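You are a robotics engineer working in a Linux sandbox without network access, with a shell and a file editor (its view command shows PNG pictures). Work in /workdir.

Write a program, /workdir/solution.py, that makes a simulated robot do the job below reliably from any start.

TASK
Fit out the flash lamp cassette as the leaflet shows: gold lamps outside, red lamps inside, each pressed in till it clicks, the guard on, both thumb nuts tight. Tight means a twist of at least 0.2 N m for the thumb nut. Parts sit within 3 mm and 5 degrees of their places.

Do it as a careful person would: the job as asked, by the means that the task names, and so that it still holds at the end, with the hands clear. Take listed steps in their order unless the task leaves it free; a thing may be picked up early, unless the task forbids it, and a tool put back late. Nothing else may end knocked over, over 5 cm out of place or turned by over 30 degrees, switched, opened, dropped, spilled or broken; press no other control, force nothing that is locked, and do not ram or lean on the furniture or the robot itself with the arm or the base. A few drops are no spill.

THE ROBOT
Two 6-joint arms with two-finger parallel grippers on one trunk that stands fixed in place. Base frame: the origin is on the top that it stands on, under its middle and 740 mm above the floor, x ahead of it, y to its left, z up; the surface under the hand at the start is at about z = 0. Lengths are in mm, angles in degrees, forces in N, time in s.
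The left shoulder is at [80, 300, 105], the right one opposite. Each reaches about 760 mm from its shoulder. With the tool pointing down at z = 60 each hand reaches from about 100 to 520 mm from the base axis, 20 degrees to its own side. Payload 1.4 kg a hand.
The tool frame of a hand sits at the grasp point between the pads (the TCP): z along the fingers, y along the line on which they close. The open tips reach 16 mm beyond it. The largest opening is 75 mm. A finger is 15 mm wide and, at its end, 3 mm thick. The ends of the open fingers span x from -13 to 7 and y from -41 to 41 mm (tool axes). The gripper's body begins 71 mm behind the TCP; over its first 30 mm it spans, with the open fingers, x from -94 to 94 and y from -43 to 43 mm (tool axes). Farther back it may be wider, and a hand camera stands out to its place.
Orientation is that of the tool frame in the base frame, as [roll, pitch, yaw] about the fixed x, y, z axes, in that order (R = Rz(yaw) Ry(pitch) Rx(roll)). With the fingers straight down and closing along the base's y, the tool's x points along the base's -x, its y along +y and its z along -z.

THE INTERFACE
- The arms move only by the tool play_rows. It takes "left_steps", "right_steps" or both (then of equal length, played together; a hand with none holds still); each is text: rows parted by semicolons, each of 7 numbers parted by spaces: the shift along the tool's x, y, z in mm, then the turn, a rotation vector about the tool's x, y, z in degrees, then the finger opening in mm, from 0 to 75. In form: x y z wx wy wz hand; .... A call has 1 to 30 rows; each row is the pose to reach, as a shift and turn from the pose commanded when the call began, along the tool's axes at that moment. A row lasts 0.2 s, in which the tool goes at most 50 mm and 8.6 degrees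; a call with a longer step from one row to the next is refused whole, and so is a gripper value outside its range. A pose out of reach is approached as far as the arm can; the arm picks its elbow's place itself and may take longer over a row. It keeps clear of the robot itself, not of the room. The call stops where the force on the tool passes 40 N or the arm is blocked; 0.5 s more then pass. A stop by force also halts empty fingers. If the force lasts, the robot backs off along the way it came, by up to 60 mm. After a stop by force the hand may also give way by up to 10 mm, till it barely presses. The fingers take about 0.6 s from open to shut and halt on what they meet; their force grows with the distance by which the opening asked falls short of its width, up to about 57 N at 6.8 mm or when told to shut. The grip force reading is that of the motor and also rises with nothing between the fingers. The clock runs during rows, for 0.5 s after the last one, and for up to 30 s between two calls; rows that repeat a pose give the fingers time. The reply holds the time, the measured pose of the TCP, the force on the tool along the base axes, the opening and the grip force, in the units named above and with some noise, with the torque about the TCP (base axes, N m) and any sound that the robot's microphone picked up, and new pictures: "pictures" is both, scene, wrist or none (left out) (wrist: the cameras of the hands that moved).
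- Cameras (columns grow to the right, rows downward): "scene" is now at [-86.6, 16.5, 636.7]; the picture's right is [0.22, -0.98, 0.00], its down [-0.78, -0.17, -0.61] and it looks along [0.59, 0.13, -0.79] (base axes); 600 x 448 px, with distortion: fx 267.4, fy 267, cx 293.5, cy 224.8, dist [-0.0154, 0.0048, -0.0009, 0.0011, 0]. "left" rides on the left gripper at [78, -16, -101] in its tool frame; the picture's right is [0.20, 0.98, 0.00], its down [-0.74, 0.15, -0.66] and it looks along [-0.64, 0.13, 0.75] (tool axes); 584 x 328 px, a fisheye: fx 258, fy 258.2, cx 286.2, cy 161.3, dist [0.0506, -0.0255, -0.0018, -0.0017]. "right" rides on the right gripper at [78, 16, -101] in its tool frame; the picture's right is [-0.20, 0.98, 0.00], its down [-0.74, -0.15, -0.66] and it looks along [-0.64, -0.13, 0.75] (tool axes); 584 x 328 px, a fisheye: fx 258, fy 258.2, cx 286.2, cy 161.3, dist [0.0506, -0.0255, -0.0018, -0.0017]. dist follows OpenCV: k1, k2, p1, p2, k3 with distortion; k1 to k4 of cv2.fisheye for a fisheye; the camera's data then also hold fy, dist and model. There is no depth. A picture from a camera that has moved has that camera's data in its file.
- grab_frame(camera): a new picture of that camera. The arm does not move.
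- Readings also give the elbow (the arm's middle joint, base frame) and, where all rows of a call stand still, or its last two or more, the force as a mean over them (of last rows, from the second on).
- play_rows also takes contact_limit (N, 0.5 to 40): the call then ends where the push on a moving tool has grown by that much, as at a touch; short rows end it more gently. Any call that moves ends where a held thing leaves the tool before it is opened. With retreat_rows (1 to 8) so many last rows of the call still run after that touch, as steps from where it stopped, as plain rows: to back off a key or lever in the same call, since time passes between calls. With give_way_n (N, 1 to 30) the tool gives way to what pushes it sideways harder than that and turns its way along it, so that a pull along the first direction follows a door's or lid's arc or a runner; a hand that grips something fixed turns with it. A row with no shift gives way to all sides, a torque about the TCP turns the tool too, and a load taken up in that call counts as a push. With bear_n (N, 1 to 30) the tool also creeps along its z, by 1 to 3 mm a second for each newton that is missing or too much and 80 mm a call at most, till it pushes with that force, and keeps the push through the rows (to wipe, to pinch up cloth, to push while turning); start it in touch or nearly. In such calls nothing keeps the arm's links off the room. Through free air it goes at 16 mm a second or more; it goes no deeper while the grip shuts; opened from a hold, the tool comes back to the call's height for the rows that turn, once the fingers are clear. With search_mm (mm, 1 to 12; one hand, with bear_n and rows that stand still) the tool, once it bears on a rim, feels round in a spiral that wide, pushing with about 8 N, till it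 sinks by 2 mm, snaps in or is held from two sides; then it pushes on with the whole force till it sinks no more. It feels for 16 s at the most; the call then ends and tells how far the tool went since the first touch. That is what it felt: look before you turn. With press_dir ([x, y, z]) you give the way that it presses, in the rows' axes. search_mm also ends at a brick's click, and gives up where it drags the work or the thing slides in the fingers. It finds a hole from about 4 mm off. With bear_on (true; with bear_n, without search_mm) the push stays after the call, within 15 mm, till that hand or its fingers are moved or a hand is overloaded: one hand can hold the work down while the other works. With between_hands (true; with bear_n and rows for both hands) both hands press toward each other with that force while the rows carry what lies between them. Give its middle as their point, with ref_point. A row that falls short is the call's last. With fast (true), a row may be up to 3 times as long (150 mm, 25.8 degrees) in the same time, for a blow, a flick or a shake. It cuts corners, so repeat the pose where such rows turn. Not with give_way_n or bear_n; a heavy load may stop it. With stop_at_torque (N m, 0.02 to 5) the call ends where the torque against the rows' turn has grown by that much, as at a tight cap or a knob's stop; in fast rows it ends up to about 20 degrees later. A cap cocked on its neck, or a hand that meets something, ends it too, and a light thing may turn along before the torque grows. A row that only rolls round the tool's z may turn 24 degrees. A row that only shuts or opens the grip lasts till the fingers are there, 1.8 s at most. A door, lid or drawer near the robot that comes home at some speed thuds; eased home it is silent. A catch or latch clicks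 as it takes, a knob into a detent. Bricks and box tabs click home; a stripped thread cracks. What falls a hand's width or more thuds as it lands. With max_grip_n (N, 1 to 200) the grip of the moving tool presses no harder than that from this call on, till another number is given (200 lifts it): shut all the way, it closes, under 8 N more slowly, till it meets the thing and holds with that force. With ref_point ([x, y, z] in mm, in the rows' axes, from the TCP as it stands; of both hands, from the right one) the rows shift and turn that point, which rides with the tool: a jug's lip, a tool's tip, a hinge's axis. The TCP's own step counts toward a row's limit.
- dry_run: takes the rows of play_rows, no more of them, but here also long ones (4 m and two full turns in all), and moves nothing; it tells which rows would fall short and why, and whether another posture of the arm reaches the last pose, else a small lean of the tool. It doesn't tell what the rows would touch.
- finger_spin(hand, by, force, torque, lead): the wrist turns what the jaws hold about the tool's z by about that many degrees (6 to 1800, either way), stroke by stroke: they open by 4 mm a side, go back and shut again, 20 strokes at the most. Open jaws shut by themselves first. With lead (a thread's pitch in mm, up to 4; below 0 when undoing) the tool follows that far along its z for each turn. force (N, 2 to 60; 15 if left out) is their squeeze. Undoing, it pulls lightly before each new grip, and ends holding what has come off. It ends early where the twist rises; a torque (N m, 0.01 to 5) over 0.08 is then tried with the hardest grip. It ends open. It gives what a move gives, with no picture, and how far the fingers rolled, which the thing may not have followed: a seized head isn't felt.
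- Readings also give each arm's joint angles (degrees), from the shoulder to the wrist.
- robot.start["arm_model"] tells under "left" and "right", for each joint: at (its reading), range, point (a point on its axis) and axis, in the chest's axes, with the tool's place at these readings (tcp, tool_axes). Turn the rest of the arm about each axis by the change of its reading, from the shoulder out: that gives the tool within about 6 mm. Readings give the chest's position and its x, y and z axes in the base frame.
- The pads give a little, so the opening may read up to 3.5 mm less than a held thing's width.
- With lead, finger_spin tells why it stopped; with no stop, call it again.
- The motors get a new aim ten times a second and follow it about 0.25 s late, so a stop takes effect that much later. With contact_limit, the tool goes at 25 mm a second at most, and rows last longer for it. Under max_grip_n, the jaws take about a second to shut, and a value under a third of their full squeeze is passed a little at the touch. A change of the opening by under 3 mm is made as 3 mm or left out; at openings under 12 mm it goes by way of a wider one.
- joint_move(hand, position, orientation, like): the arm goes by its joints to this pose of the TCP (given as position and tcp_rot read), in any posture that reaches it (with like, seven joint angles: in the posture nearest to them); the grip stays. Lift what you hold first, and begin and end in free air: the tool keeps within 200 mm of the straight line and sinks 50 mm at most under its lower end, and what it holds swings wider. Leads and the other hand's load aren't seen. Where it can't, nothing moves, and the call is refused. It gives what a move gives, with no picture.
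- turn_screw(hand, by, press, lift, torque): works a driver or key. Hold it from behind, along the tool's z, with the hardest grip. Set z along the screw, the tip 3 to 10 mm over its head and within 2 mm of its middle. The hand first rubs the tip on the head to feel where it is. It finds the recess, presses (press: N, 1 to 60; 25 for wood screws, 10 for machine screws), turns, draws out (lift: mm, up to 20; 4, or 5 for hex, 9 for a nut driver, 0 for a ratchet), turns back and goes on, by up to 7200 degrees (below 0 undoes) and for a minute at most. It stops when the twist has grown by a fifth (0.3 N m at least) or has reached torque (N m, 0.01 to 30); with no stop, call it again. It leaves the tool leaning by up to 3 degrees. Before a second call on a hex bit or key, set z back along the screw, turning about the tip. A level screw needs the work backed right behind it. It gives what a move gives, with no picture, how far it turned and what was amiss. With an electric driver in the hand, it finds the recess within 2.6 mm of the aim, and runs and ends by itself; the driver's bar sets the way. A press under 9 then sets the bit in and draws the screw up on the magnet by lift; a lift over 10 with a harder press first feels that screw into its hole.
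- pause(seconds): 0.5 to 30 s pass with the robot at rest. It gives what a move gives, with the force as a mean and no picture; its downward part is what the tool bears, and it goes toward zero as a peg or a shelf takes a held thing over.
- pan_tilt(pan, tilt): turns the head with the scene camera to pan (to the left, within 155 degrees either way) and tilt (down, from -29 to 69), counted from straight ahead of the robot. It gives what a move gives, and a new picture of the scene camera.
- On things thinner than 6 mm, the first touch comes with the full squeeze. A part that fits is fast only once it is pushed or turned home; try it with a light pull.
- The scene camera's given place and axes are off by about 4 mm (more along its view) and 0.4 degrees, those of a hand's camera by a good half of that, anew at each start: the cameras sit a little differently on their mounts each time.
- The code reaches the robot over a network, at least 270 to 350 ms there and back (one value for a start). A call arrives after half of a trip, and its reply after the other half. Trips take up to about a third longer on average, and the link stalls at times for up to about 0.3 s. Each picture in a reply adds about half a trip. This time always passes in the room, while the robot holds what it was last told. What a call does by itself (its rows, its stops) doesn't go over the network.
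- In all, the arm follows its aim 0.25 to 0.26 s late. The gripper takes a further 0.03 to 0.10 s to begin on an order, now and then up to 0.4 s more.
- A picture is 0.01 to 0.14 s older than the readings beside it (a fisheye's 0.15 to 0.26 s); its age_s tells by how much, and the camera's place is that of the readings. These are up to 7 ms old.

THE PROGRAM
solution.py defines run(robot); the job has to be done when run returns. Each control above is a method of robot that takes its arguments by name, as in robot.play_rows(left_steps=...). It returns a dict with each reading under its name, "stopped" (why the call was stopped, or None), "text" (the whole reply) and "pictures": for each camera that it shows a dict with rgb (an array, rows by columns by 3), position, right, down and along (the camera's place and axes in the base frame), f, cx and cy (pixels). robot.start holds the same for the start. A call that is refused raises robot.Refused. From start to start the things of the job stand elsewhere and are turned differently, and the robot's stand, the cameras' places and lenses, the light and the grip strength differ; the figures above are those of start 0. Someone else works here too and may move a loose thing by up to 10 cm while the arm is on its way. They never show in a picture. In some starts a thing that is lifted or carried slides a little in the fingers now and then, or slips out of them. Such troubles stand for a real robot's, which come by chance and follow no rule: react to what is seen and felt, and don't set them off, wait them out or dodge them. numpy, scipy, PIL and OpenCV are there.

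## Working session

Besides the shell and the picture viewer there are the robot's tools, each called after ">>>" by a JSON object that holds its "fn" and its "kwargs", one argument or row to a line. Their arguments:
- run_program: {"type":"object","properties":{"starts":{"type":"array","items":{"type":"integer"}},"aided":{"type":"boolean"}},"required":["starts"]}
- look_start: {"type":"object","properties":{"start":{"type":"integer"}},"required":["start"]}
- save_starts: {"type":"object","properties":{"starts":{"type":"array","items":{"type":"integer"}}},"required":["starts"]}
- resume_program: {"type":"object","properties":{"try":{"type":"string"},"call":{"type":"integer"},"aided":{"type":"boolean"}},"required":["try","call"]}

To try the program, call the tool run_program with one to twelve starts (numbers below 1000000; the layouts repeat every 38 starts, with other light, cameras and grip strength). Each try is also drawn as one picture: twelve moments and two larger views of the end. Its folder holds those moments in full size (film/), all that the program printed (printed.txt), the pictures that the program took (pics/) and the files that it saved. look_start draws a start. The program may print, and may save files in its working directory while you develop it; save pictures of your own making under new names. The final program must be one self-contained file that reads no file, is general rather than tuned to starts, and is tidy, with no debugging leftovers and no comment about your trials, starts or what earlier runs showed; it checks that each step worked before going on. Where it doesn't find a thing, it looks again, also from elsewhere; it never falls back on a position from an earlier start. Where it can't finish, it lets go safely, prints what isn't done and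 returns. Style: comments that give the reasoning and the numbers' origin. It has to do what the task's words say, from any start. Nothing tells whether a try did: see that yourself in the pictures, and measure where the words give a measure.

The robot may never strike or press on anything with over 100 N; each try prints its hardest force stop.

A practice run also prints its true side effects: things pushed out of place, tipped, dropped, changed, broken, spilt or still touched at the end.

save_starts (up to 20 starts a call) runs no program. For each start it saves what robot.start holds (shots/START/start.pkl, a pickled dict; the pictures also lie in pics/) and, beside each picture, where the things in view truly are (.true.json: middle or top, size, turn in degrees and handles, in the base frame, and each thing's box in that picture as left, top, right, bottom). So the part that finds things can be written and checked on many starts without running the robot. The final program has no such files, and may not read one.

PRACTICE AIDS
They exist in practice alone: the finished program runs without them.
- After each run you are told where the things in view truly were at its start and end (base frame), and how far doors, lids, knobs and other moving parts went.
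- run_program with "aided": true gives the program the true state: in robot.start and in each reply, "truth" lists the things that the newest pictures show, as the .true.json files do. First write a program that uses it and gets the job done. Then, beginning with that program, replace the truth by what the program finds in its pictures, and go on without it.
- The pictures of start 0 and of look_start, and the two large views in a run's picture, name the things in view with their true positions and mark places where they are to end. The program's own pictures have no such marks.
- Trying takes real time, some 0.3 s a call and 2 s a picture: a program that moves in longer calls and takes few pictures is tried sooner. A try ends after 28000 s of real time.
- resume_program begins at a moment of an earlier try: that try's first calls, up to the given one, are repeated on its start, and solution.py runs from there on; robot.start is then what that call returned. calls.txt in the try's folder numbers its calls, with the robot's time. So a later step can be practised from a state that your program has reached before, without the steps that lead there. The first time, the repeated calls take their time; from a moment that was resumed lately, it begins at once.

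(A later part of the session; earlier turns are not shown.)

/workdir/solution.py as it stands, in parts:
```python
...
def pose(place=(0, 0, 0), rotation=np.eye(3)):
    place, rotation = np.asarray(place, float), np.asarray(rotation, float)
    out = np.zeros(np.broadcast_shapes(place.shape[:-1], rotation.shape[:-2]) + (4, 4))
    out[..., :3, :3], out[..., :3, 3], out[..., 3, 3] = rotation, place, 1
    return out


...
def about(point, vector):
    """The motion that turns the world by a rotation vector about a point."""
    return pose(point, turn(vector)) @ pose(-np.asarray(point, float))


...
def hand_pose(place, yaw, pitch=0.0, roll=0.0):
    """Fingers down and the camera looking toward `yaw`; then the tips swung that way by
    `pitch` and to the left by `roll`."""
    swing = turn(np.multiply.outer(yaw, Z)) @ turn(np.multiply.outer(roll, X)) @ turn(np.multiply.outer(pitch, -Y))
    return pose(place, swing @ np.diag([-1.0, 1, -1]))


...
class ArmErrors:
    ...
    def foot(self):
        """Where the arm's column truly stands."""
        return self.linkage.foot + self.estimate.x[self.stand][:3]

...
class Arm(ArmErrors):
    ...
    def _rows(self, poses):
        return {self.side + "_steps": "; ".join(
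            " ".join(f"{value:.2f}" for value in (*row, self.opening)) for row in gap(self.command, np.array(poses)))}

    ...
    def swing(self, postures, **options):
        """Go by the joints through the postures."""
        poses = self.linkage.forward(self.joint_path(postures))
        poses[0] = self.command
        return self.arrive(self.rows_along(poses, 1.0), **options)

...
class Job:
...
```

>>> {"fn": "run_program", "kwargs": {
  "starts": [7,8,9,10,11,12,13,14,15,16,17,18],
  "aided": true
}}

```text
start 7: the program ran to its end; ended at 1491 s after 441 calls; force stops 0; side effects: none; picture: runs/023_start7/film.png
truly, at the start (base frame, mm): lamp cassette middle [369.0, 220.0, 27.0], turned -6.0 degrees; lamp guard middle [407.0, 594.0, 10.0], turned 81.0 degrees; quartz lamp middle [342.0, -150.0, 9.0], turned -88.0 degrees; quartz lamp middle [107.0, -109.0, 9.0], turned -11.0 degrees; quartz lamp middle [436.0, -114.0, 9.0], turned -90.0 degrees; quartz lamp middle [546.0, 66.0, 9.0], turned -89.0 degrees; quartz lamp middle [597.0, -190.0, 9.0], turned -140.0 degrees; thumb nut middle [249.0, 598.0, 9.0], turned -135.0 degrees; thumb nut middle [145.0, 260.0, 9.0], turned 45.0 degrees; terminal block middle [666.0, -358.0, 12.0], turned 98.0 degrees; leaflet middle [698.0, 164.0, 133.0], turned -88.0 degrees; terminal block middle [718.0, -350.0, 12.0], turned 91.0 degrees; parts bin middle [719.0, -360.0, 38.0], turned -86.0 degrees; terminal block middle [770.0, -366.0, 12.0], turned 97.0 degrees
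truly, at the end (base frame, mm): lamp cassette middle [369.0, 220.0, 27.0], turned -6.0 degrees; lamp guard middle [369.0, 220.0, 50.0], turned -6.0 degrees; quartz lamp middle [377.0, 296.0, 24.0], turned -6.0 degrees; quartz lamp middle [369.0, 220.0, 24.0], turned -6.0 degrees; quartz lamp middle [373.0, 258.0, 24.0], turned -6.0 degrees; quartz lamp middle [365.0, 183.0, 24.0], turned -6.0 degrees; quartz lamp middle [361.0, 145.0, 24.0], turned 174.0 degrees; thumb nut middle [494.0, 208.0, 53.0], turned -83.0 degrees; thumb nut middle [145.0, 260.0, 9.0], turned 45.0 degrees
Trying again: no thumb nut was found within reach.
Trying again: no thumb nut was found within reach.
Trying again: no thumb nut was found within reach.
Trying again: no thumb nut was found within reach.
Trying again: no thumb nut was found within reach.
Trying again: no thumb nut was found within reach.
Trying again: no thumb nut was found within reach.
Trying again: no thumb nut was found within reach.
Stopped: the thumb nut could not be fitted. Not fitted: thumb nut.

start 8: the program ran to its end; ended at 771 s after 253 calls; force stops 0; side effects: none; picture: runs/023_start8/film.png
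truly, at the start (base frame, mm): lamp cassette middle [399.0, 184.0, 27.0], turned -90.0 degrees; lamp guard middle [396.0, 488.0, 10.0], turned -98.0 degrees; quartz lamp middle [344.0, -82.0, 9.0], turned -86.0 degrees; quartz lamp middle [115.0, -95.0, 9.0], turned -170.0 degrees; quartz lamp middle [390.0, -100.0, 9.0], turned -89.0 degrees; quartz lamp middle [528.0, -108.0, 9.0], turned -73.0 degrees; quartz lamp middle [441.0, -108.0, 9.0], turned 80.0 degrees; thumb nut middle [141.0, 225.0, 9.0], turned 46.0 degrees; thumb nut middle [224.0, 393.0, 9.0], turned -53.0 degrees; terminal block middle [666.0, -358.0, 12.0], turned 98.0 degrees; leaflet middle [685.0, 131.0, 133.0], turned -89.0 degrees; terminal block middle [718.0, -350.0, 12.0], turned 91.0 degrees; parts bin middle [719.0, -360.0, 38.0], turned -86.0 degrees; terminal block middle [770.0, -366.0, 12.0], turned 97.0 degrees
truly, at the end (base frame, mm): lamp cassette middle [399.0, 184.0, 27.0], turned -90.0 degrees; lamp guard middle [400.0, 183.0, 50.0], turned -89.0 degrees; quartz lamp middle [475.0, 184.0, 24.0], turned -90.0 degrees; quartz lamp middle [399.0, 184.0, 24.0], turned -90.0 degrees; quartz lamp middle [437.0, 184.0, 24.0], turned -90.0 degrees; quartz lamp middle [361.0, 183.0, 24.0], turned -89.0 degrees; quartz lamp middle [323.0, 183.0, 24.0], turned 91.0 degrees; thumb nut middle [398.0, 309.0, 53.0], turned 114.0 degrees; thumb nut middle [400.0, 59.0, 53.0], turned -76.0 degrees
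The cassette is fitted out.

start 9: the program ran to its end; ended at 817 s after 264 calls; force stops 0; side effects: none; picture: runs/023_start9/film.png
truly, at the start (base frame, mm): lamp cassette middle [324.0, 226.0, 27.0], turned 79.0 degrees; lamp guard middle [389.0, 593.0, 10.0], turned -87.0 degrees; quartz lamp middle [122.0, -4.0, 9.0], turned -69.0 degrees; quartz lamp middle [70.0, -168.0, 9.0], turned 163.0 degrees; quartz lamp middle [278.0, -183.0, 9.0], turned -75.0 degrees; quartz lamp middle [552.0, -226.0, 9.0], turned -99.0 degrees; quartz lamp middle [351.0, -98.0, 9.0], turned -95.0 degrees; thumb nut middle [91.0, 142.0, 9.0], turned 78.0 degrees; thumb nut middle [137.0, 453.0, 9.0], turned 61.0 degrees; terminal block middle [616.0, -408.0, 12.0], turned 98.0 degrees; leaflet middle [644.0, 160.0, 133.0], turned -87.0 degrees; terminal block middle [668.0, -400.0, 12.0], turned 91.0 degrees; parts bin middle [669.0, -410.0, 38.0], turned -86.0 degrees; terminal block middle [720.0, -416.0, 12.0], turned 97.0 degrees
truly, at the end (base frame, mm): lamp cassette middle [324.0, 226.0, 27.0], turned 79.0 degrees; lamp guard middle [324.0, 225.0, 50.0], turned -101.0 degrees; quartz lamp middle [399.0, 211.0, 24.0], turned 79.0 degrees; quartz lamp middle [324.0, 226.0, 24.0], turned 79.0 degrees; quartz lamp middle [361.0, 219.0, 24.0], turned 79.0 degrees; quartz lamp middle [287.0, 234.0, 24.0], turned -101.0 degrees; quartz lamp middle [250.0, 241.0, 24.0], turned 78.0 degrees; thumb nut middle [299.0, 104.0, 53.0], turned 172.0 degrees; thumb nut middle [349.0, 349.0, 53.0], turned 160.0 degrees; terminal block middle [616.0, -408.0, 12.0], turned 98.0 degrees; terminal block middle [616.0, 709.0, 12.0], turned 95.0 degrees
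The cassette is fitted out.

start 10: the program ran to its end; ended at 1352 s after 403 calls; force stops 0; side effects: none; picture: runs/023_start10/film.png
truly, at the start (base frame, mm): lamp cassette middle [365.0, 18.0, 27.0], turned -88.0 degrees; lamp guard middle [428.0, 371.0, 10.0], turned -90.0 degrees; quartz lamp middle [315.0, -324.0, 9.0], turned 77.0 degrees; quartz lamp middle [150.0, 67.0, 9.0], turned 85.0 degrees; quartz lamp middle [399.0, -282.0, 9.0], turned -94.0 degrees; quartz lamp middle [658.0, -238.0, 9.0], turned -150.0 degrees; quartz lamp middle [486.0, -278.0, 9.0], turned -114.0 degrees; thumb nut middle [197.0, 342.0, 9.0], turned 147.0 degrees; leaflet middle [674.0, 115.0, 133.0], turned -86.0 degrees; terminal block middle [666.0, -508.0, 12.0], turned 98.0 degrees; terminal block middle [718.0, -500.0, 12.0], turned 91.0 degrees; parts bin middle [719.0, -510.0, 38.0], turned -86.0 degrees; terminal block middle [770.0, -516.0, 12.0], turned 97.0 degrees
truly, at the end (base frame, mm): lamp cassette middle [365.0, 18.0, 27.0], turned -88.0 degrees; lamp guard middle [366.0, 18.0, 50.0], turned -88.0 degrees; quartz lamp middle [441.0, 20.0, 24.0], turned 92.0 degrees; quartz lamp middle [365.0, 18.0, 24.0], turned 92.0 degrees; quartz lamp middle [403.0, 19.0, 24.0], turned -88.0 degrees; quartz lamp middle [327.0, 17.0, 24.0], turned -88.0 degrees; quartz lamp middle [289.0, 16.0, 24.0], turned -88.0 degrees; thumb nut middle [139.0, 329.0, 9.0], turned 161.0 degrees; thumb nut middle [369.0, -107.0, 53.0], turned 122.0 degrees
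Trying again: no thumb nut was found within reach.
Trying again: no thumb nut was found within reach.
Trying again: no thumb nut was found within reach.
Trying again: no thumb nut was found within reach.
Trying again: no thumb nut was found within reach.
Trying again: no thumb nut was found within reach.
Trying again: no thumb nut was found within reach.
Trying again: no thumb nut was found within reach.
Stopped: the thumb nut could not be fitted. Not fitted: thumb nut.

start 11: the program ran to its end; ended at 813 s after 271 calls; force stops 0; side effects: none; picture: runs/023_start11/film.png
truly, at the start (base frame, mm): lamp cassette middle [270.0, -145.0, 27.0], turned 179.0 degrees; lamp guard middle [415.0, 203.0, 10.0], turned 87.0 degrees; quartz lamp middle [285.0, -372.0, 9.0], turned -162.0 degrees; quartz lamp middle [148.0, -521.0, 9.0], turned 44.0 degrees; quartz lamp middle [484.0, -250.0, 9.0], turned 99.0 degrees; quartz lamp middle [509.0, -562.0, 9.0], turned 118.0 degrees; quartz lamp middle [383.0, -571.0, 9.0], turned -70.0 degrees; thumb nut middle [524.0, 23.0, 9.0], turned 97.0 degrees; thumb nut middle [478.0, -36.0, 9.0], turned -25.0 degrees; terminal block middle [666.0, 359.0, 12.0], turned 95.0 degrees; leaflet middle [713.0, -296.0, 133.0], turned -87.0 degrees; terminal block middle [719.0, 365.0, 12.0], turned 92.0 degrees; parts bin middle [719.0, 360.0, 38.0], turned -86.0 degrees; terminal block middle [769.0, 372.0, 12.0], turned 97.0 degrees
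truly, at the end (base frame, mm): lamp cassette middle [270.0, -145.0, 27.0], turned 179.0 degrees; lamp guard middle [271.0, -146.0, 50.0], turned -1.0 degrees; quartz lamp middle [271.0, -69.0, 24.0], turned 179.0 degrees; quartz lamp middle [270.0, -107.0, 24.0], turned 179.0 degrees; quartz lamp middle [270.0, -145.0, 24.0], turned -1.0 degrees; quartz lamp middle [269.0, -183.0, 24.0], turned 179.0 degrees; quartz lamp middle [269.0, -221.0, 24.0], turned -1.0 degrees; thumb nut middle [395.0, -146.0, 53.0], turned 172.0 degrees; thumb nut middle [145.0, -143.0, 53.0], turned 127.0 degrees
The cassette is fitted out.

start 12: the program ran to its end; ended at 1039 s after 356 calls; force stops 0; side effects: none; picture: runs/023_start12/film.png
truly, at the start (base frame, mm): lamp cassette middle [328.0, 115.0, 27.0], turned 90.0 degrees; lamp guard middle [341.0, 446.0, 10.0], turned -23.0 degrees; quartz lamp middle [226.0, -300.0, 9.0], turned -48.0 degrees; quartz lamp middle [284.0, -70.0, 9.0], turned -6.0 degrees; quartz lamp middle [373.0, -250.0, 9.0], turned -75.0 degrees; quartz lamp middle [570.0, -218.0, 9.0], turned 55.0 degrees; quartz lamp middle [456.0, -164.0, 9.0], turned -94.0 degrees; thumb nut middle [109.0, 175.0, 9.0], turned 13.0 degrees; thumb nut middle [123.0, 44.0, 9.0], turned 94.0 degrees; leaflet middle [676.0, 174.0, 133.0], turned -90.0 degrees; parts bin middle [719.0, -460.0, 38.0], turned -86.0 degrees
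truly, at the end (base frame, mm): lamp cassette middle [327.0, 115.0, 27.0], turned 90.0 degrees; lamp guard middle [327.0, 115.0, 50.0], turned -90.0 degrees; quartz lamp middle [251.0, 115.0, 24.0], turned -90.0 degrees; quartz lamp middle [327.0, 115.0, 24.0], turned -90.0 degrees; quartz lamp middle [365.0, 115.0, 24.0], turned 90.0 degrees; quartz lamp middle [289.0, 115.0, 24.0], turned 90.0 degrees; quartz lamp middle [403.0, 115.0, 24.0], turned -90.0 degrees; thumb nut middle [328.0, -10.0, 53.0], turned 82.0 degrees; thumb nut middle [327.0, 240.0, 53.0], turned -134.0 degrees; terminal block middle [666.0, -458.0, 12.0], turned 98.0 degrees
Trying again: the gold lamp has slipped out of the fingers.
The cassette is fitted out.

start 13: the program ran to its end; ended at 850 s after 274 calls; force stops 0; side effects: none; picture: runs/023_start13/film.png
truly, at the start (base frame, mm): lamp cassette middle [390.0, -11.0, 27.0], turned -171.0 degrees; lamp guard middle [428.0, 286.0, 10.0], turned -88.0 degrees; quartz lamp middle [169.0, -51.0, 9.0], turned -67.0 degrees; quartz lamp middle [191.0, -305.0, 9.0], turned 113.0 degrees; quartz lamp middle [351.0, -279.0, 9.0], turned 96.0 degrees; quartz lamp middle [564.0, -353.0, 9.0], turned 132.0 degrees; quartz lamp middle [461.0, -339.0, 9.0], turned -90.0 degrees; thumb nut middle [252.0, 144.0, 9.0], turned 179.0 degrees; thumb nut middle [196.0, 224.0, 9.0], turned -177.0 degrees; terminal block middle [666.0, -558.0, 12.0], turned 98.0 degrees; terminal block middle [666.0, 559.0, 12.0], turned 95.0 degrees; leaflet middle [699.0, -19.0, 133.0], turned -97.0 degrees; terminal block middle [718.0, -550.0, 12.0], turned 91.0 degrees; terminal block middle [719.0, 565.0, 12.0], turned 92.0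 degrees; parts bin middle [719.0, -560.0, 38.0], turned -86.0 degrees; parts bin middle [719.0, 560.0, 38.0], turned -86.0 degrees
truly, at the end (base frame, mm): lamp cassette middle [390.0, -11.0, 27.0], turned -171.0 degrees; lamp guard middle [389.0, -11.0, 50.0], turned -171.0 degrees; quartz lamp middle [401.0, -86.0, 24.0], turned -171.0 degrees; quartz lamp middle [384.0, 27.0, 24.0], turned -171.0 degrees; quartz lamp middle [390.0, -11.0, 24.0], turned 9.0 degrees; quartz lamp middle [396.0, -48.0, 24.0], turned -171.0 degrees; quartz lamp middle [379.0, 64.0, 24.0], turned -171.0 degrees; thumb nut middle [266.0, -30.0, 53.0], turned -151.0 degrees; thumb nut middle [514.0, 8.0, 53.0], turned 107.0 degrees; terminal block middle [666.0, 559.0, 12.0], turned 95.0 degrees
The cassette is fitted out.

start 14: the program ran to its end; ended at 994 s after 448 calls; force stops 0; side effects: none; picture: runs/023_start14/film.png
truly, at the start (base frame, mm): lamp cassette middle [385.0, 21.0, 27.0], turned -85.0 degrees; lamp guard middle [309.0, 326.0, 10.0], turned -90.0 degrees; quartz lamp middle [332.0, -329.0, 9.0], turned -97.0 degrees; quartz lamp middle [191.0, -415.0, 9.0], turned 46.0 degrees; quartz lamp middle [392.0, -274.0, 9.0], turned -89.0 degrees; quartz lamp middle [495.0, -363.0, 9.0], turned -91.0 degrees; quartz lamp middle [549.0, -265.0, 9.0], turned -94.0 degrees; thumb nut middle [133.0, 93.0, 9.0], turned 3.0 degrees; thumb nut middle [215.0, 70.0, 9.0], turned -171.0 degrees; terminal block middle [666.0, -558.0, 12.0], turned 98.0 degrees; terminal block middle [666.0, 559.0, 12.0], turned 95.0 degrees; leaflet middle [696.0, 1.0, 133.0], turned -89.0 degrees; terminal block middle [718.0, -550.0, 12.0], turned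 91.0 degrees; parts bin middle [719.0, -560.0, 38.0], turned -86.0 degrees; terminal block middle [719.0, 565.0, 12.0], turned 92.0 degrees; parts bin middle [719.0, 560.0, 38.0], turned -86.0 degrees
truly, at the end (base frame, mm): lamp cassette middle [385.0, 21.0, 27.0], turned -85.0 degrees; lamp guard middle [385.0, 21.0, 50.0], turned -85.0 degrees; quartz lamp middle [460.0, 27.0, 24.0], turned -85.0 degrees; quartz lamp middle [423.0, 24.0, 24.0], turned 94.0 degrees; quartz lamp middle [385.0, 21.0, 24.0], turned -85.0 degrees; quartz lamp middle [347.0, 18.0, 24.0], turned 94.0 degrees; quartz lamp middle [309.0, 15.0, 24.0], turned -85.0 degrees; thumb nut middle [395.0, -104.0, 53.0], turned 134.0 degrees; thumb nut middle [375.0, 146.0, 53.0], turned -105.0 degrees
Trying again: no red lamp was found within reach.
The cassette is fitted out.

start 15: the program ran to its end; ended at 779 s after 251 calls; force stops 0; side effects: none; picture: runs/023_start15/film.png
truly, at the start (base frame, mm): lamp cassette middle [395.0, 97.0, 27.0], turned -86.0 degrees; lamp guard middle [301.0, 471.0, 10.0], turned -98.0 degrees; quartz lamp middle [328.0, -236.0, 9.0], turned -90.0 degrees; quartz lamp middle [192.0, -79.0, 9.0], turned 114.0 degrees; quartz lamp middle [588.0, -126.0, 9.0], turned -86.0 degrees; quartz lamp middle [513.0, -243.0, 9.0], turned -85.0 degrees; quartz lamp middle [403.0, -216.0, 9.0], turned 100.0 degrees; thumb nut middle [175.0, 129.0, 9.0], turned 135.0 degrees; thumb nut middle [144.0, 203.0, 9.0], turned -151.0 degrees; parts bin middle [719.0, -460.0, 38.0], turned -86.0 degrees; leaflet middle [735.0, 111.0, 133.0], turned -90.0 degrees
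truly, at the end (base frame, mm): lamp cassette middle [394.0, 97.0, 27.0], turned -86.0 degrees; lamp guard middle [394.0, 97.0, 50.0], turned -86.0 degrees; quartz lamp middle [470.0, 102.0, 24.0], turned -86.0 degrees; quartz lamp middle [394.0, 97.0, 24.0], turned 94.0 degrees; quartz lamp middle [356.0, 94.0, 24.0], turned -86.0 degrees; quartz lamp middle [432.0, 99.0, 24.0], turned -86.0 degrees; quartz lamp middle [319.0, 91.0, 24.0], turned 94.0 degrees; thumb nut middle [403.0, -28.0, 53.0], turned -102.0 degrees; thumb nut middle [385.0, 221.0, 53.0], turned -69.0 degrees
The cassette is fitted out.

start 16: the program ran to its end; ended at 1304 s after 383 calls; force stops 0; side effects: none; picture: runs/023_start16/film.png
truly, at the start (base frame, mm): lamp cassette middle [386.0, 213.0, 27.0], turned -78.0 degrees; lamp guard middle [434.0, 539.0, 10.0], turned 82.0 degrees; quartz lamp middle [325.0, -91.0, 9.0], turned -93.0 degrees; quartz lamp middle [109.0, 7.0, 9.0], turned -89.0 degrees; quartz lamp middle [377.0, -177.0, 9.0], turned -84.0 degrees; quartz lamp middle [550.0, -75.0, 9.0], turned 108.0 degrees; quartz lamp middle [444.0, -114.0, 9.0], turned -87.0 degrees; thumb nut middle [153.0, 303.0, 9.0], turned 58.0 degrees; thumb nut middle [224.0, 45.0, 9.0], turned -101.0 degrees; terminal block middle [666.0, -358.0, 12.0], turned 98.0 degrees; leaflet middle [706.0, 295.0, 133.0], turned -82.0 degrees; terminal block middle [718.0, -350.0, 12.0], turned 91.0 degrees; parts bin middle [719.0, -360.0, 38.0], turned -86.0 degrees; terminal block middle [770.0, -366.0, 12.0], turned 97.0 degrees
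truly, at the end (base frame, mm): lamp cassette middle [386.0, 213.0, 27.0], turned -78.0 degrees; lamp guard middle [386.0, 213.0, 50.0], turned 102.0 degrees; quartz lamp middle [460.0, 229.0, 24.0], turned -78.0 degrees; quartz lamp middle [386.0, 213.0, 24.0], turned -78.0 degrees; quartz lamp middle [423.0, 221.0, 24.0], turned -78.0 degrees; quartz lamp middle [349.0, 205.0, 24.0], turned 103.0 degrees; quartz lamp middle [312.0, 197.0, 24.0], turned -77.0 degrees; thumb nut middle [153.0, 303.0, 9.0], turned 58.0 degrees; thumb nut middle [413.0, 91.0, 53.0], turned -43.0 degrees
Trying again: no thumb nut was found within reach.
Trying again: no thumb nut was found within reach.
Trying again: no thumb nut was found within reach.
Trying again: no thumb nut was found within reach.
Trying again: no thumb nut was found within reach.
Trying again: no thumb nut was found within reach.
Trying again: no thumb nut was found within reach.
Trying again: no thumb nut was found within reach.
Stopped: the thumb nut could not be fitted. Not fitted: thumb nut.

start 17: the program ran to its end; ended at 823 s after 266 calls; force stops 0; side effects: none; picture: runs/023_start17/film.png
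truly, at the start (base frame, mm): lamp cassette middle [259.0, -47.0, 27.0], turned -178.0 degrees; lamp guard middle [418.0, 340.0, 10.0], turned -108.0 degrees; quartz lamp middle [433.0, -305.0, 9.0], turned -86.0 degrees; quartz lamp middle [192.0, -371.0, 9.0], turned 126.0 degrees; quartz lamp middle [321.0, -326.0, 9.0], turned -77.0 degrees; quartz lamp middle [641.0, -254.0, 9.0], turned -113.0 degrees; quartz lamp middle [488.0, -1.0, 9.0], turned -79.0 degrees; thumb nut middle [215.0, 382.0, 9.0], turned 152.0 degrees; thumb nut middle [156.0, 112.0, 9.0], turned 131.0 degrees; leaflet middle [691.0, 118.0, 133.0], turned -86.0 degrees; terminal block middle [666.0, 559.0, 12.0], turned 95.0 degrees; terminal block middle [666.0, -558.0, 12.0], turned 98.0 degrees; terminal block middle [718.0, -550.0, 12.0], turned 91.0 degrees; terminal block middle [719.0, 565.0, 12.0], turned 92.0 degrees; parts bin middle [719.0, 560.0, 38.0], turned -86.0 degrees; parts bin middle [719.0, -560.0, 38.0], turned -86.0 degrees
truly, at the end (base frame, mm): lamp cassette middle [259.0, -47.0, 27.0], turned -178.0 degrees; lamp guard middle [259.0, -47.0, 50.0], turned -178.0 degrees; quartz lamp middle [262.0, -122.0, 24.0], turned -178.0 degrees; quartz lamp middle [260.0, -85.0, 24.0], turned -178.0 degrees; quartz lamp middle [259.0, -47.0, 24.0], turned 2.0 degrees; quartz lamp middle [258.0, -9.0, 24.0], turned -178.0 degrees; quartz lamp middle [257.0, 29.0, 24.0], turned 2.0 degrees; thumb nut middle [384.0, -42.0, 53.0], turned 83.0 degrees; thumb nut middle [134.0, -51.0, 53.0], turned -69.0 degrees; terminal block middle [666.0, 559.0, 12.0], turned 95.0 degrees
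The cassette is fitted out.

start 18: the program ran to its end; ended at 1287 s after 369 calls; force stops 0; side effects: none; picture: runs/023_start18/film.png
truly, at the start (base frame, mm): lamp cassette middle [383.0, 239.0, 27.0], turned -5.0 degrees; lamp guard middle [543.0, 475.0, 10.0], turned 179.0 degrees; quartz lamp middle [442.0, 42.0, 9.0], turned 178.0 degrees; quartz lamp middle [219.0, -147.0, 9.0], turned -84.0 degrees; quartz lamp middle [339.0, -188.0, 9.0], turned -103.0 degrees; quartz lamp middle [538.0, -132.0, 9.0], turned -85.0 degrees; quartz lamp middle [449.0, -206.0, 9.0], turned -116.0 degrees; thumb nut middle [204.0, 447.0, 9.0], turned -122.0 degrees; thumb nut middle [563.0, 243.0, 9.0], turned -125.0 degrees; leaflet middle [710.0, 94.0, 133.0], turned -94.0 degrees; parts bin middle [719.0, -460.0, 38.0], turned -86.0 degrees
truly, at the end (base frame, mm): lamp cassette middle [383.0, 239.0, 27.0], turned -5.0 degrees; lamp guard middle [383.0, 239.0, 50.0], turned 175.0 degrees; quartz lamp middle [389.0, 314.0, 24.0], turned 175.0 degrees; quartz lamp middle [383.0, 239.0, 24.0], turned -5.0 degrees; quartz lamp middle [386.0, 277.0, 24.0], turned -5.0 degrees; quartz lamp middle [380.0, 201.0, 24.0], turned -5.0 degrees; quartz lamp middle [377.0, 163.0, 24.0], turned 175.0 degrees; thumb nut middle [507.0, 229.0, 53.0], turned -45.0 degrees; thumb nut middle [563.0, 243.0, 9.0], turned -125.0 degrees
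Trying again: no thumb nut was found within reach.
Trying again: no thumb nut was found within reach.
Trying again: no thumb nut was found within reach.
Trying again: no thumb nut was found within reach.
Trying again: no thumb nut was found within reach.
Trying again: no thumb nut was found within reach.
Trying again: no thumb nut was found within reach.
Trying again: no thumb nut was found within reach.
Stopped: the thumb nut could not be fitted. Not fitted: thumb nut.
```

```bash
cd /workdir && cp solution.py v/sol_023.py; python3 dev/sm.py 023 | sed -E 's/(!!\[no thumb nut[^ ]* [^@]*@[0-9]+ ?)+/NONUT /g; s/(x ){4,}/xxx+ /g' | cut -c1-520
```

```text
023_start7 tips -0.4..0.9 reL(0.1) reL(1.7) z1/2 c1@15 | reL(0.2) z4/11 z4/7 z5/13 z4/5 c1@9 | reL(0.4) z3/0 c1@9 | goL(0.0) z3/10 z2/-0 c1@15 | goR(0.2) z2/7 z2/3 c1@21 | guL(0.0) z-1/-0 | xxx+ nuL(inf) nuL(0.7) z-0 t0.48 | NONUT nuR>(4.7) nuL(2.2) nuR>(4.7) x nuL(inf) NONUT nuL(inf) nuL(inf) NONUT nuL(inf) NONUT nuL(inf) NONUT nuL(inf) NONUT STOPPED the thumb nut could not be fitted
023_start8 tips -0.9..1.4 reL(0.0) z2/1 c1@12 | reL(0.0) z2/0 c1@15 | reR(0.2) z3/1 c1@18 | goL(0.0) z2/1 c1@21 | goR(0.1) z1/1 c1@18 | guL(0.0) z-1/-0 | x nuL(0.1) z-1 t0.40 | nuL(1.5) z-0 t0.37 |
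023_start9 tips -2.1..0.9 xxx+ reL(0.4) reL(0.0) z1/3 c1@12 | reL(0.0) z2/-0 c1@9 | reR(0.3) z2/-0 c1@12 | goL(0.6) z2/-2 c1@12 | goL(0.0) z1/1 c1@15 | guL(0.0) z-0/-0 | nuL(0.0) z-1 t0.39 | x nuL(0.1) z-1 t0.36 |
023_start10 tips -0.8..0.7 reR(0.0) z4/9 z4/4 c1@15 | reR(0.0) z5/6 z4/4 c1@12 | reR(0.5) z1/1 c1@21 | goR(0.0) z2/2 c1@15 | goR(0.0) z2/2 c1@15 | guL(0.0) guL(2.0) z-0/-0 | nuL>(1.9) nuR(0.0) z0 t0.44 | NONUT STOPPED the thumb nut could not be fitted
023_start11 tips -0.6..0.4 reR(0.0) z2/3 c1@18 | reR(0.0) z1/1 c1@9 | reR(0.0) z1/3 c1@18 | goR(0.0) z1/2 c1@15 | goR(0.0) z1/4 c1@18 | guL(2.2) z-0/-1 | x x x nuR(0.3) z1 t0.37 | nuR(1.9) z-1 t0.39 |
023_start12 tips -0.9..0.9 reL(0.0) z1/3 c1@9 | reR(0.0) z4/9 z2/5 z3/11 z2/1 c1@12 | reR(0.0) z1/2 c1@18 | goR(0.8) !![the gold lamp has slipped out of the fingers]@201 x x x goR(3.7) goR(3.2) goL(0.7) xxx+ goR(1.6) xxx+ goL(2.2) xxx+ goR>(3.0) goL(2.4) goR>(3.0) goL(2.4) goR>(3.0) goR(0.1) z1/13 z1/1 c1@12 | goR(1.7) goR(1.2) z2/-0 c1@15 | guL(2.0) z-1/-0 | xxx+ nuL(1.1) nuL(0.6) z-0 t0.42 | nuL(0.1) z-1 t0.42 |
023_start13 tips -1.0..1.4 reR(0.0) z2/3 c1@15 | reR(0.0) z2/3 c1@12 | x x reL(0.9) z2/1 c1@9 | goR(0.0) z1/2 c1@12 | goR(0.0) z1/4 c1@18 | guL(0.0) z-0/-0 | nuL(0.0) z-1 t0.40 | nuL(3.8) z-1 t0.37 |
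023_start14 tips -1.5..2.3 reR(0.0) z1/1 c1@12 | xxx+ reR(inf) xxx+ reR>(1.8) reL(0.0) z1/2 c1@9 | xxx+ reR(inf) !![no red lamp was found within reach]@226 xxx+ reR(1.4) z4/10 z4/8 z5/9 z3/4 c1@18 | goR(0.1) z1/2 c1@18 | goR(0.1) z2/-0 c1@15 | guL(2.0) z-1/-0 | nuR(0.1) z-1 t0.40 | nuL(0.0) z0 t0.41 |
023_start15 tips -1.0..0.2 reL(0.0) z2/1 c1@9 | reR(0.2) z3/2 c1@21 | reR(0.6) z3/1 c1@21 | goR(0.6) z3/2 c1@21 | goR(0.0) z1/1 c1@15 | guL(2.0) z-0/-0 | nuR(0.4) z-1 t0.53 | nuL(0.4) z-1 t0.39 |
023_start16 tips -0.7..1.0 reL(0.2) z3/6 z3/4 c1@15 | reL(0.2) z3/3 c1@18 | reR(0.6) z2/1 c1@21 | goL(0.0) z2/1 c1@15 | goR(0.2) z3/-1 c1@12 | guL(0.0) z-1/-0 | nuL(0.1) z-1 t0.31 | xxx+ nuL(inf) NONUT x nuL(inf) NONUT nuL(inf) NONUT STOPPED the thumb nut could not be fitted
023_start17 tips -1.0..1.8 reR(0.0) z2/3 c1@18 | reR(0.9) z2/2 c1@15 | reR(1.3) z1/1 c1@12 | goR(0.0) z0/2 c1@18 | goL(0.0) z1/3 c1@15 | guL(2.0) z-1/-0 | x x nuR(1.2) z-0 t0.36 | nuL(1.2) z-1 t0.32 |
023_start18 tips -1.3..0.8 reL(0.0) z1/2 c1@12 | reL(0.1) z2/2 c1@18 | reL(1.3) z1/2 c1@21 | goL(0.0) z1/2 c1@9 | goR(0.6) z3/0 c1@21 | x guL(2.1) z-0/-0 | nuL(0.3) z-1 t0.34 | NONUT STOPPED the thumb nut could not be fitted
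```

```bash
cd /workdir && for s in 7 10 16 18; do echo == $s; n=$(grep -n "DONE thumb" runs/023_start$s/log.txt | head -1 | cut -d: -f1); m=$(grep -n "TROUBLE no thumb" runs/023_start$s/log.txt | head -1 | cut -d: -f1); sed -n "$n,${m}p" runs/023_start$s/log.txt | grep -v "^  \[.*w 4\|sweep\|^stock" | grep -v "^  \[.*w 7[45]\.[05] g 0 tw .....  *$" | cut -c1-170 | head -24; done
```

```text
== 7
DONE thumb nut
   nut 1.00 141,259
   nut 1.00 141,259
  [ 740.2] r 10 [ -20.7 -593.   128.5] F [ 0.6  2.7 -1.5] w 29.8 g 0 tw 0.01    
   nut 1.00 138,259
  [ 745.6] r 10 [ 230.2 -549.3  135.2] F [ 0.   0.6 -0.8] w 29.8 g 0 tw -0.02    
  [ 782.5] r 15 [ 195.  -624.8  142. ] F [ 1.  -0.4  0.2] w 74.6 g 0 tw 0.00    
  [ 789.1] r 28 [ 269.1 -583.3  143.2] F [-0.6  0.2 -0.5] w 74.6 g 0 tw -0.01    
  [ 793.3] r 16 [ 205.9 -561.9  132.6] F [ 0.8 -1.8  0.9] w 74.6 g 0 tw -0.01    
  [ 799.5] r 26 [ 403.2 -223.5  144.4] F [-0.8 -0.5 -0.7] w 74.6 g 0 tw -0.01    
  [ 806.1] r 28 [ 373.5 -139.4  145.5] F [-2.4 -0.7 -1.9] w 74.6 g 0 tw 0.02    
  [ 810.3] r 16 [ 342.7 -197.2  136.2] F [1.3 0.9 1.1] w 74.6 g 0 tw -0.01    
TROUBLE no thumb nut was found within reach
== 10
DONE thumb nut
   
   
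   
  [ 654.1] l 17 [259.5 575.7 139. ] F [-0.5 -0.9 -0.6] w 74.9 g 0 tw -0.01    
  [ 658.0] l 13 [190.5 299.3 128.5] F [0.8 2.2 1. ] w 74.9 g 0 tw 0.03    
find nut 
  pic 088 find  | nut [139 329   9]/161/0 err [-9.4  7.   0. ]
  [ 663.8] l 24 [184.8 618.2 133.4] F [ 0.3 -0.8 -0.8] w 74.9 g 0 tw -0.01    
  [ 668.0] l 16 [197.2 554.1 130.9] F [-0.2 -1.1 -0.5] w 74.9 g 0 tw 0.03    
  [ 671.8] l 14 [365.9 150.1 139.4] F [ 1.8 -0.7  0.9] w 74.9 g 0 tw -0.01    
  [ 678.6] l 29 [390.7 233.  137.8] F [ 1.8 -1.   0.9] w 74.9 g 0 tw 0.05    
  [ 682.8] l 16 [328.6 208.4 131.6] F [ 3.3 -0.7  1.6] w 74.9 g 0 tw 0.01    
  [ 686.4] l 13 [218.  541.2 130.7] F [1.9 2.7 1.6] w 74.9 g 0 tw 0.02    
  [ 690.2] r 15 [ 202.  -626.2  142.1] F [-0.1  1.7 -1.3] w 74.9 g 0 tw -0.02    
  [ 697.1] r 29 [ 272.7 -581.3  143.6] F [-1.1  0.8 -0.6] w 74.9 g 0 tw 0.02    
  [ 701.2] r 16 [ 210.9 -562.4  132.9] F [ 1.  -1.4  0.9] w 74.9 g 0 tw -0.00    
  [ 707.5] r 26 [ 399.5 -209.7  147.4] F [-2.1 -0.8 -1.4] w 74.9 g 0 tw 0.02    
  [ 714.0] r 28 [ 365.7 -130.4  147.2] F [-0.3 -0.1 -0.5] w 74.9 g 0 tw 0.02    
  [ 718.2] r 16 [ 336.5 -189.4  137.4] F [-0.9  0.  -0.3] w 74.9 g 0 tw -0.03    
TROUBLE no thumb nut was found within reach
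== 16
DONE thumb nut
   nut 1.00 150,295
  [ 585.9] l 11 [158.8 241.8 114.2] F [1.4 0.8 1.1] w 74.9 g 0 tw -0.01    
find nut 1.00:1.00
  pic 077 find nut 1.00/31 | nut [153 303   9]/58/0 err [-0.2 -6.5 -0. ]
  refused row 0 of 4 + 2 [150.1 293.9  42.5]
  refused row 0 of 4 + 2 [151.1 294.2  43.1]
  refused row 1 of 4 + 2 [151.3 294.5  43. ]
  refused row 0 of 4 + 2 [151.6 294.2  43.1]
  refused row 0 of 4 + 2 [150.9 294.7  43.1]
  refused row 0 of 4 + 2 [152.1 294.1  43. ]
  refused row 0 of 4 + 2 [151.3 293.5  42.9]
  refused row 1 of 4 + 2 [150.7 295.1  43. ]
  refused row 0 of 4 + 2 [152.  293.7  43.1]
PLAN nut left home cost inf {'_pitch': -30.0} [152.8 296.5] -> [361.1 328.5] 50.0
  [ 596.5] l 14 [-16.4 593.6 139. ] F [ 1.1 -3.  -1.7] w 74.9 g 0 tw -0.03    
   nut 1.00 150,295
  [ 601.5] l 10 [235.8 547.4 135.1] F [-0.2 -0.5 -0.8] w 74.9 g 0 tw -0.04    
  [ 604.3] r 10 [ -28.  -583.3  127.6] F [ 0.8  2.8 -1.9] w 29.8 g 0 tw -0.01    
   nut 1.00 144,295
  [ 609.8] r 10 [ 220.4 -547.6  132.3] F [ 0.3 -0.8  0.3] w 29.8 g 0 tw 0.02    
  [ 614.0] l 17 [277.2 582.6 152.6] F [-1.2 -1.4 -1.5] w 74.9 g 0 tw -0.05    
  [ 620.6] l 28 [201.  625.7 147.2] F [0.3 1.6 0.9] w 74.9 g 0 tw -0.01    
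  [ 624.9] l 16 [215.1 561.  138.6] F [0.5 0.8 0.7] w 74.9 g 0 tw 0.01    
== 18
DONE thumb nut
   
   
  [ 592.6] r 10 [ -20.3 -589.6  128.7] F [-0.1 -1.1  0.9] w 30.0 g 0 tw -0.01    
   
  [ 598.1] r 10 [ 226.8 -544.6  132.5] F [-0.2 -0.2 -0.2] w 30.0 g 0 tw 0.02    
  [ 602.3] l 17 [269.5 568.7 134.6] F [-0.2 -0.6 -1. ] w 75.1 g 0 tw -0.02    
  [ 609.0] l 28 [192.9 615.7 135.6] F [ 0.1 -0.1 -0.3] w 75.1 g 0 tw -0.00    
  [ 613.2] l 16 [204.3 548.4 129.7] F [0.2 0.5 0. ] w 75.1 g 0 tw -0.03    
  [ 617.2] l 14 [364.2 146.4 139.7] F [ 1.3 -0.7  0.5] w 75.1 g 0 tw 0.01    
  [ 623.9] l 28 [395.3 228.2 141.1] F [-1.2  0.2 -0.8] w 75.1 g 0 tw -0.01    
  [ 628.1] l 16 [332.3 204.8 135.1] F [ 0.4 -0.5 -0. ] w 75.1 g 0 tw -0.02    
  [ 631.9] l 13 [225.7 536.3 129.7] F [0.5 1.  0.2] w 75.1 g 0 tw -0.05    
  [ 635.7] r 15 [ 194.  -621.3  138.6] F [ 0.8 -1.2  0.3] w 74.4 g 0 tw -0.02    
  [ 642.4] r 28 [ 267.6 -579.1  139.8] F [ 0.2 -0.2 -0.5] w 74.4 g 0 tw -0.03    
  [ 646.6] r 16 [ 205.3 -557.3  132.9] F [ 0.5 -0.  -0.8] w 74.4 g 0 tw -0.01    
  [ 652.9] r 26 [ 395.9 -220.2  142.1] F [1.4 0.2 0.5] w 74.4 g 0 tw -0.01    
  [ 659.6] r 28 [ 365.9 -139.1  144.5] F [2.1 0.8 1.2] w 74.4 g 0 tw 0.02    
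  [ 663.9] r 16 [ 334.3 -196.1  136.2] F [-2.8 -0.7 -1.7] w 74.4 g 0 tw 0.01    
TROUBLE no thumb nut was found within reach
```

```bash
cd /workdir && cat > dev/x6.py <<'E'
def run(robot):
    job = Job(robot); left, right = job.arms
    out = open('dry.pkl', 'wb'); rng = np.random.default_rng(int(abs(robot.start['left_position'][0]) * 10))
    for arm, other in ((left, right), (right, left)):
        sg = np.sign(arm.linkage.foot[1]); F = arm.linkage.foot
        other.swing([other.cruise + other.linkage.senses * [-55 * sg, 0, 0, 0, 0, 0]])
        for bearing in (0, -40, -75, 45):
            arm.swing([arm.cruise + arm.linkage.senses * [bearing * sg, 0, 0, 0, 0, 0]])
            for k in range(70):
                yaw = rng.uniform(-110, 110) if k % 2 else sg * rng.uniform(0, 70)
                lean, side, z = rng.uniform(-40, 40) if k % 4 == 1 else rng.uniform(0, 38), rng.uniform(-20, 20), rng.choice([18, 18, 43, 110])
                arm.opening = float(rng.choice([0, 30, 44, 75]))
                B = pose(F) @ about((0, 0, 0), Z * bearing * sg)
                R = about((0, 0, 0), Y * lean) @ about((0, 0, 0), X * side) @ hand_pose((0, 0, 0), yaw)
                rs = np.arange(300, 20, -10); tools = np.array([B @ pose((r, 0, z)) @ R for r in rs])
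                try: t = robot.dry_run(**arm._rows(tools))['text']
                except robot.Refused as e: t = 'REFUSED ' + str(e)
                pickle.dump((arm.side, bearing, yaw, lean, side, z, arm.opening, rs, tools, t), out); out.flush()
            arm.opening = 75.0
E
(cat src/[a-y]_*.py dev/devtools.py dev/x6.py) > solution.py
```

```text
(no output)
```

>>> {"fn": "run_program", "kwargs": {
  "starts": [10,18],
  "aided": true
}}

```text
start 10: the program ran to its end; ended at 191 s after 570 calls; force stops 0; side effects: none; picture: runs/024_start10/film.png
truly, at the start (base frame, mm): lamp cassette middle [365.0, 18.0, 27.0], turned -88.0 degrees; lamp guard middle [428.0, 371.0, 10.0], turned -90.0 degrees; quartz lamp middle [315.0, -324.0, 9.0], turned 77.0 degrees; quartz lamp middle [150.0, 67.0, 9.0], turned 85.0 degrees; quartz lamp middle [399.0, -282.0, 9.0], turned -94.0 degrees; quartz lamp middle [658.0, -238.0, 9.0], turned -150.0 degrees; quartz lamp middle [486.0, -278.0, 9.0], turned -114.0 degrees; thumb nut middle [197.0, 342.0, 9.0], turned 147.0 degrees; leaflet middle [674.0, 115.0, 133.0], turned -86.0 degrees; terminal block middle [666.0, -508.0, 12.0], turned 98.0 degrees; terminal block middle [718.0, -500.0, 12.0], turned 91.0 degrees; parts bin middle [719.0, -510.0, 38.0], turned -86.0 degrees; terminal block middle [770.0, -516.0, 12.0], turned 97.0 degrees
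truly, at the end (base frame, mm): lamp cassette middle [365.0, 18.0, 27.0], turned -88.0 degrees; lamp guard middle [428.0, 371.0, 10.0], turned -90.0 degrees; quartz lamp middle [315.0, -324.0, 9.0], turned 77.0 degrees; quartz lamp middle [150.0, 67.0, 9.0], turned 85.0 degrees; quartz lamp middle [399.0, -282.0, 9.0], turned -94.0 degrees; quartz lamp middle [658.0, -238.0, 9.0], turned -150.0 degrees; quartz lamp middle [486.0, -278.0, 9.0], turned -114.0 degrees; thumb nut middle [139.0, 329.0, 9.0], turned 161.0 degrees; thumb nut middle [197.0, 342.0, 9.0], turned 147.0 degrees; terminal block middle [666.0, -508.0, 12.0], turned 98.0 degrees

start 18: the program ran to its end; ended at 232 s after 570 calls; force stops 0; side effects: none; picture: runs/024_start18/film.png
truly, at the start (base frame, mm): lamp cassette middle [383.0, 239.0, 27.0], turned -5.0 degrees; lamp guard middle [543.0, 475.0, 10.0], turned 179.0 degrees; quartz lamp middle [442.0, 42.0, 9.0], turned 178.0 degrees; quartz lamp middle [219.0, -147.0, 9.0], turned -84.0 degrees; quartz lamp middle [339.0, -188.0, 9.0], turned -103.0 degrees; quartz lamp middle [538.0, -132.0, 9.0], turned -85.0 degrees; quartz lamp middle [449.0, -206.0, 9.0], turned -116.0 degrees; thumb nut middle [204.0, 447.0, 9.0], turned -122.0 degrees; thumb nut middle [563.0, 243.0, 9.0], turned -125.0 degrees; leaflet middle [710.0, 94.0, 133.0], turned -94.0 degrees; parts bin middle [719.0, -460.0, 38.0], turned -86.0 degrees
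truly, at the end (base frame, mm): lamp cassette middle [383.0, 239.0, 27.0], turned -5.0 degrees; lamp guard middle [543.0, 475.0, 10.0], turned 179.0 degrees; quartz lamp middle [442.0, 42.0, 9.0], turned 178.0 degrees; quartz lamp middle [219.0, -147.0, 9.0], turned -84.0 degrees; quartz lamp middle [339.0, -188.0, 9.0], turned -103.0 degrees; quartz lamp middle [538.0, -132.0, 9.0], turned -85.0 degrees; quartz lamp middle [449.0, -206.0, 9.0], turned -116.0 degrees; thumb nut middle [204.0, 447.0, 9.0], turned -122.0 degrees; thumb nut middle [563.0, 243.0, 9.0], turned -125.0 degrees; terminal block middle [666.0, -458.0, 12.0], turned 98.0 degrees
```

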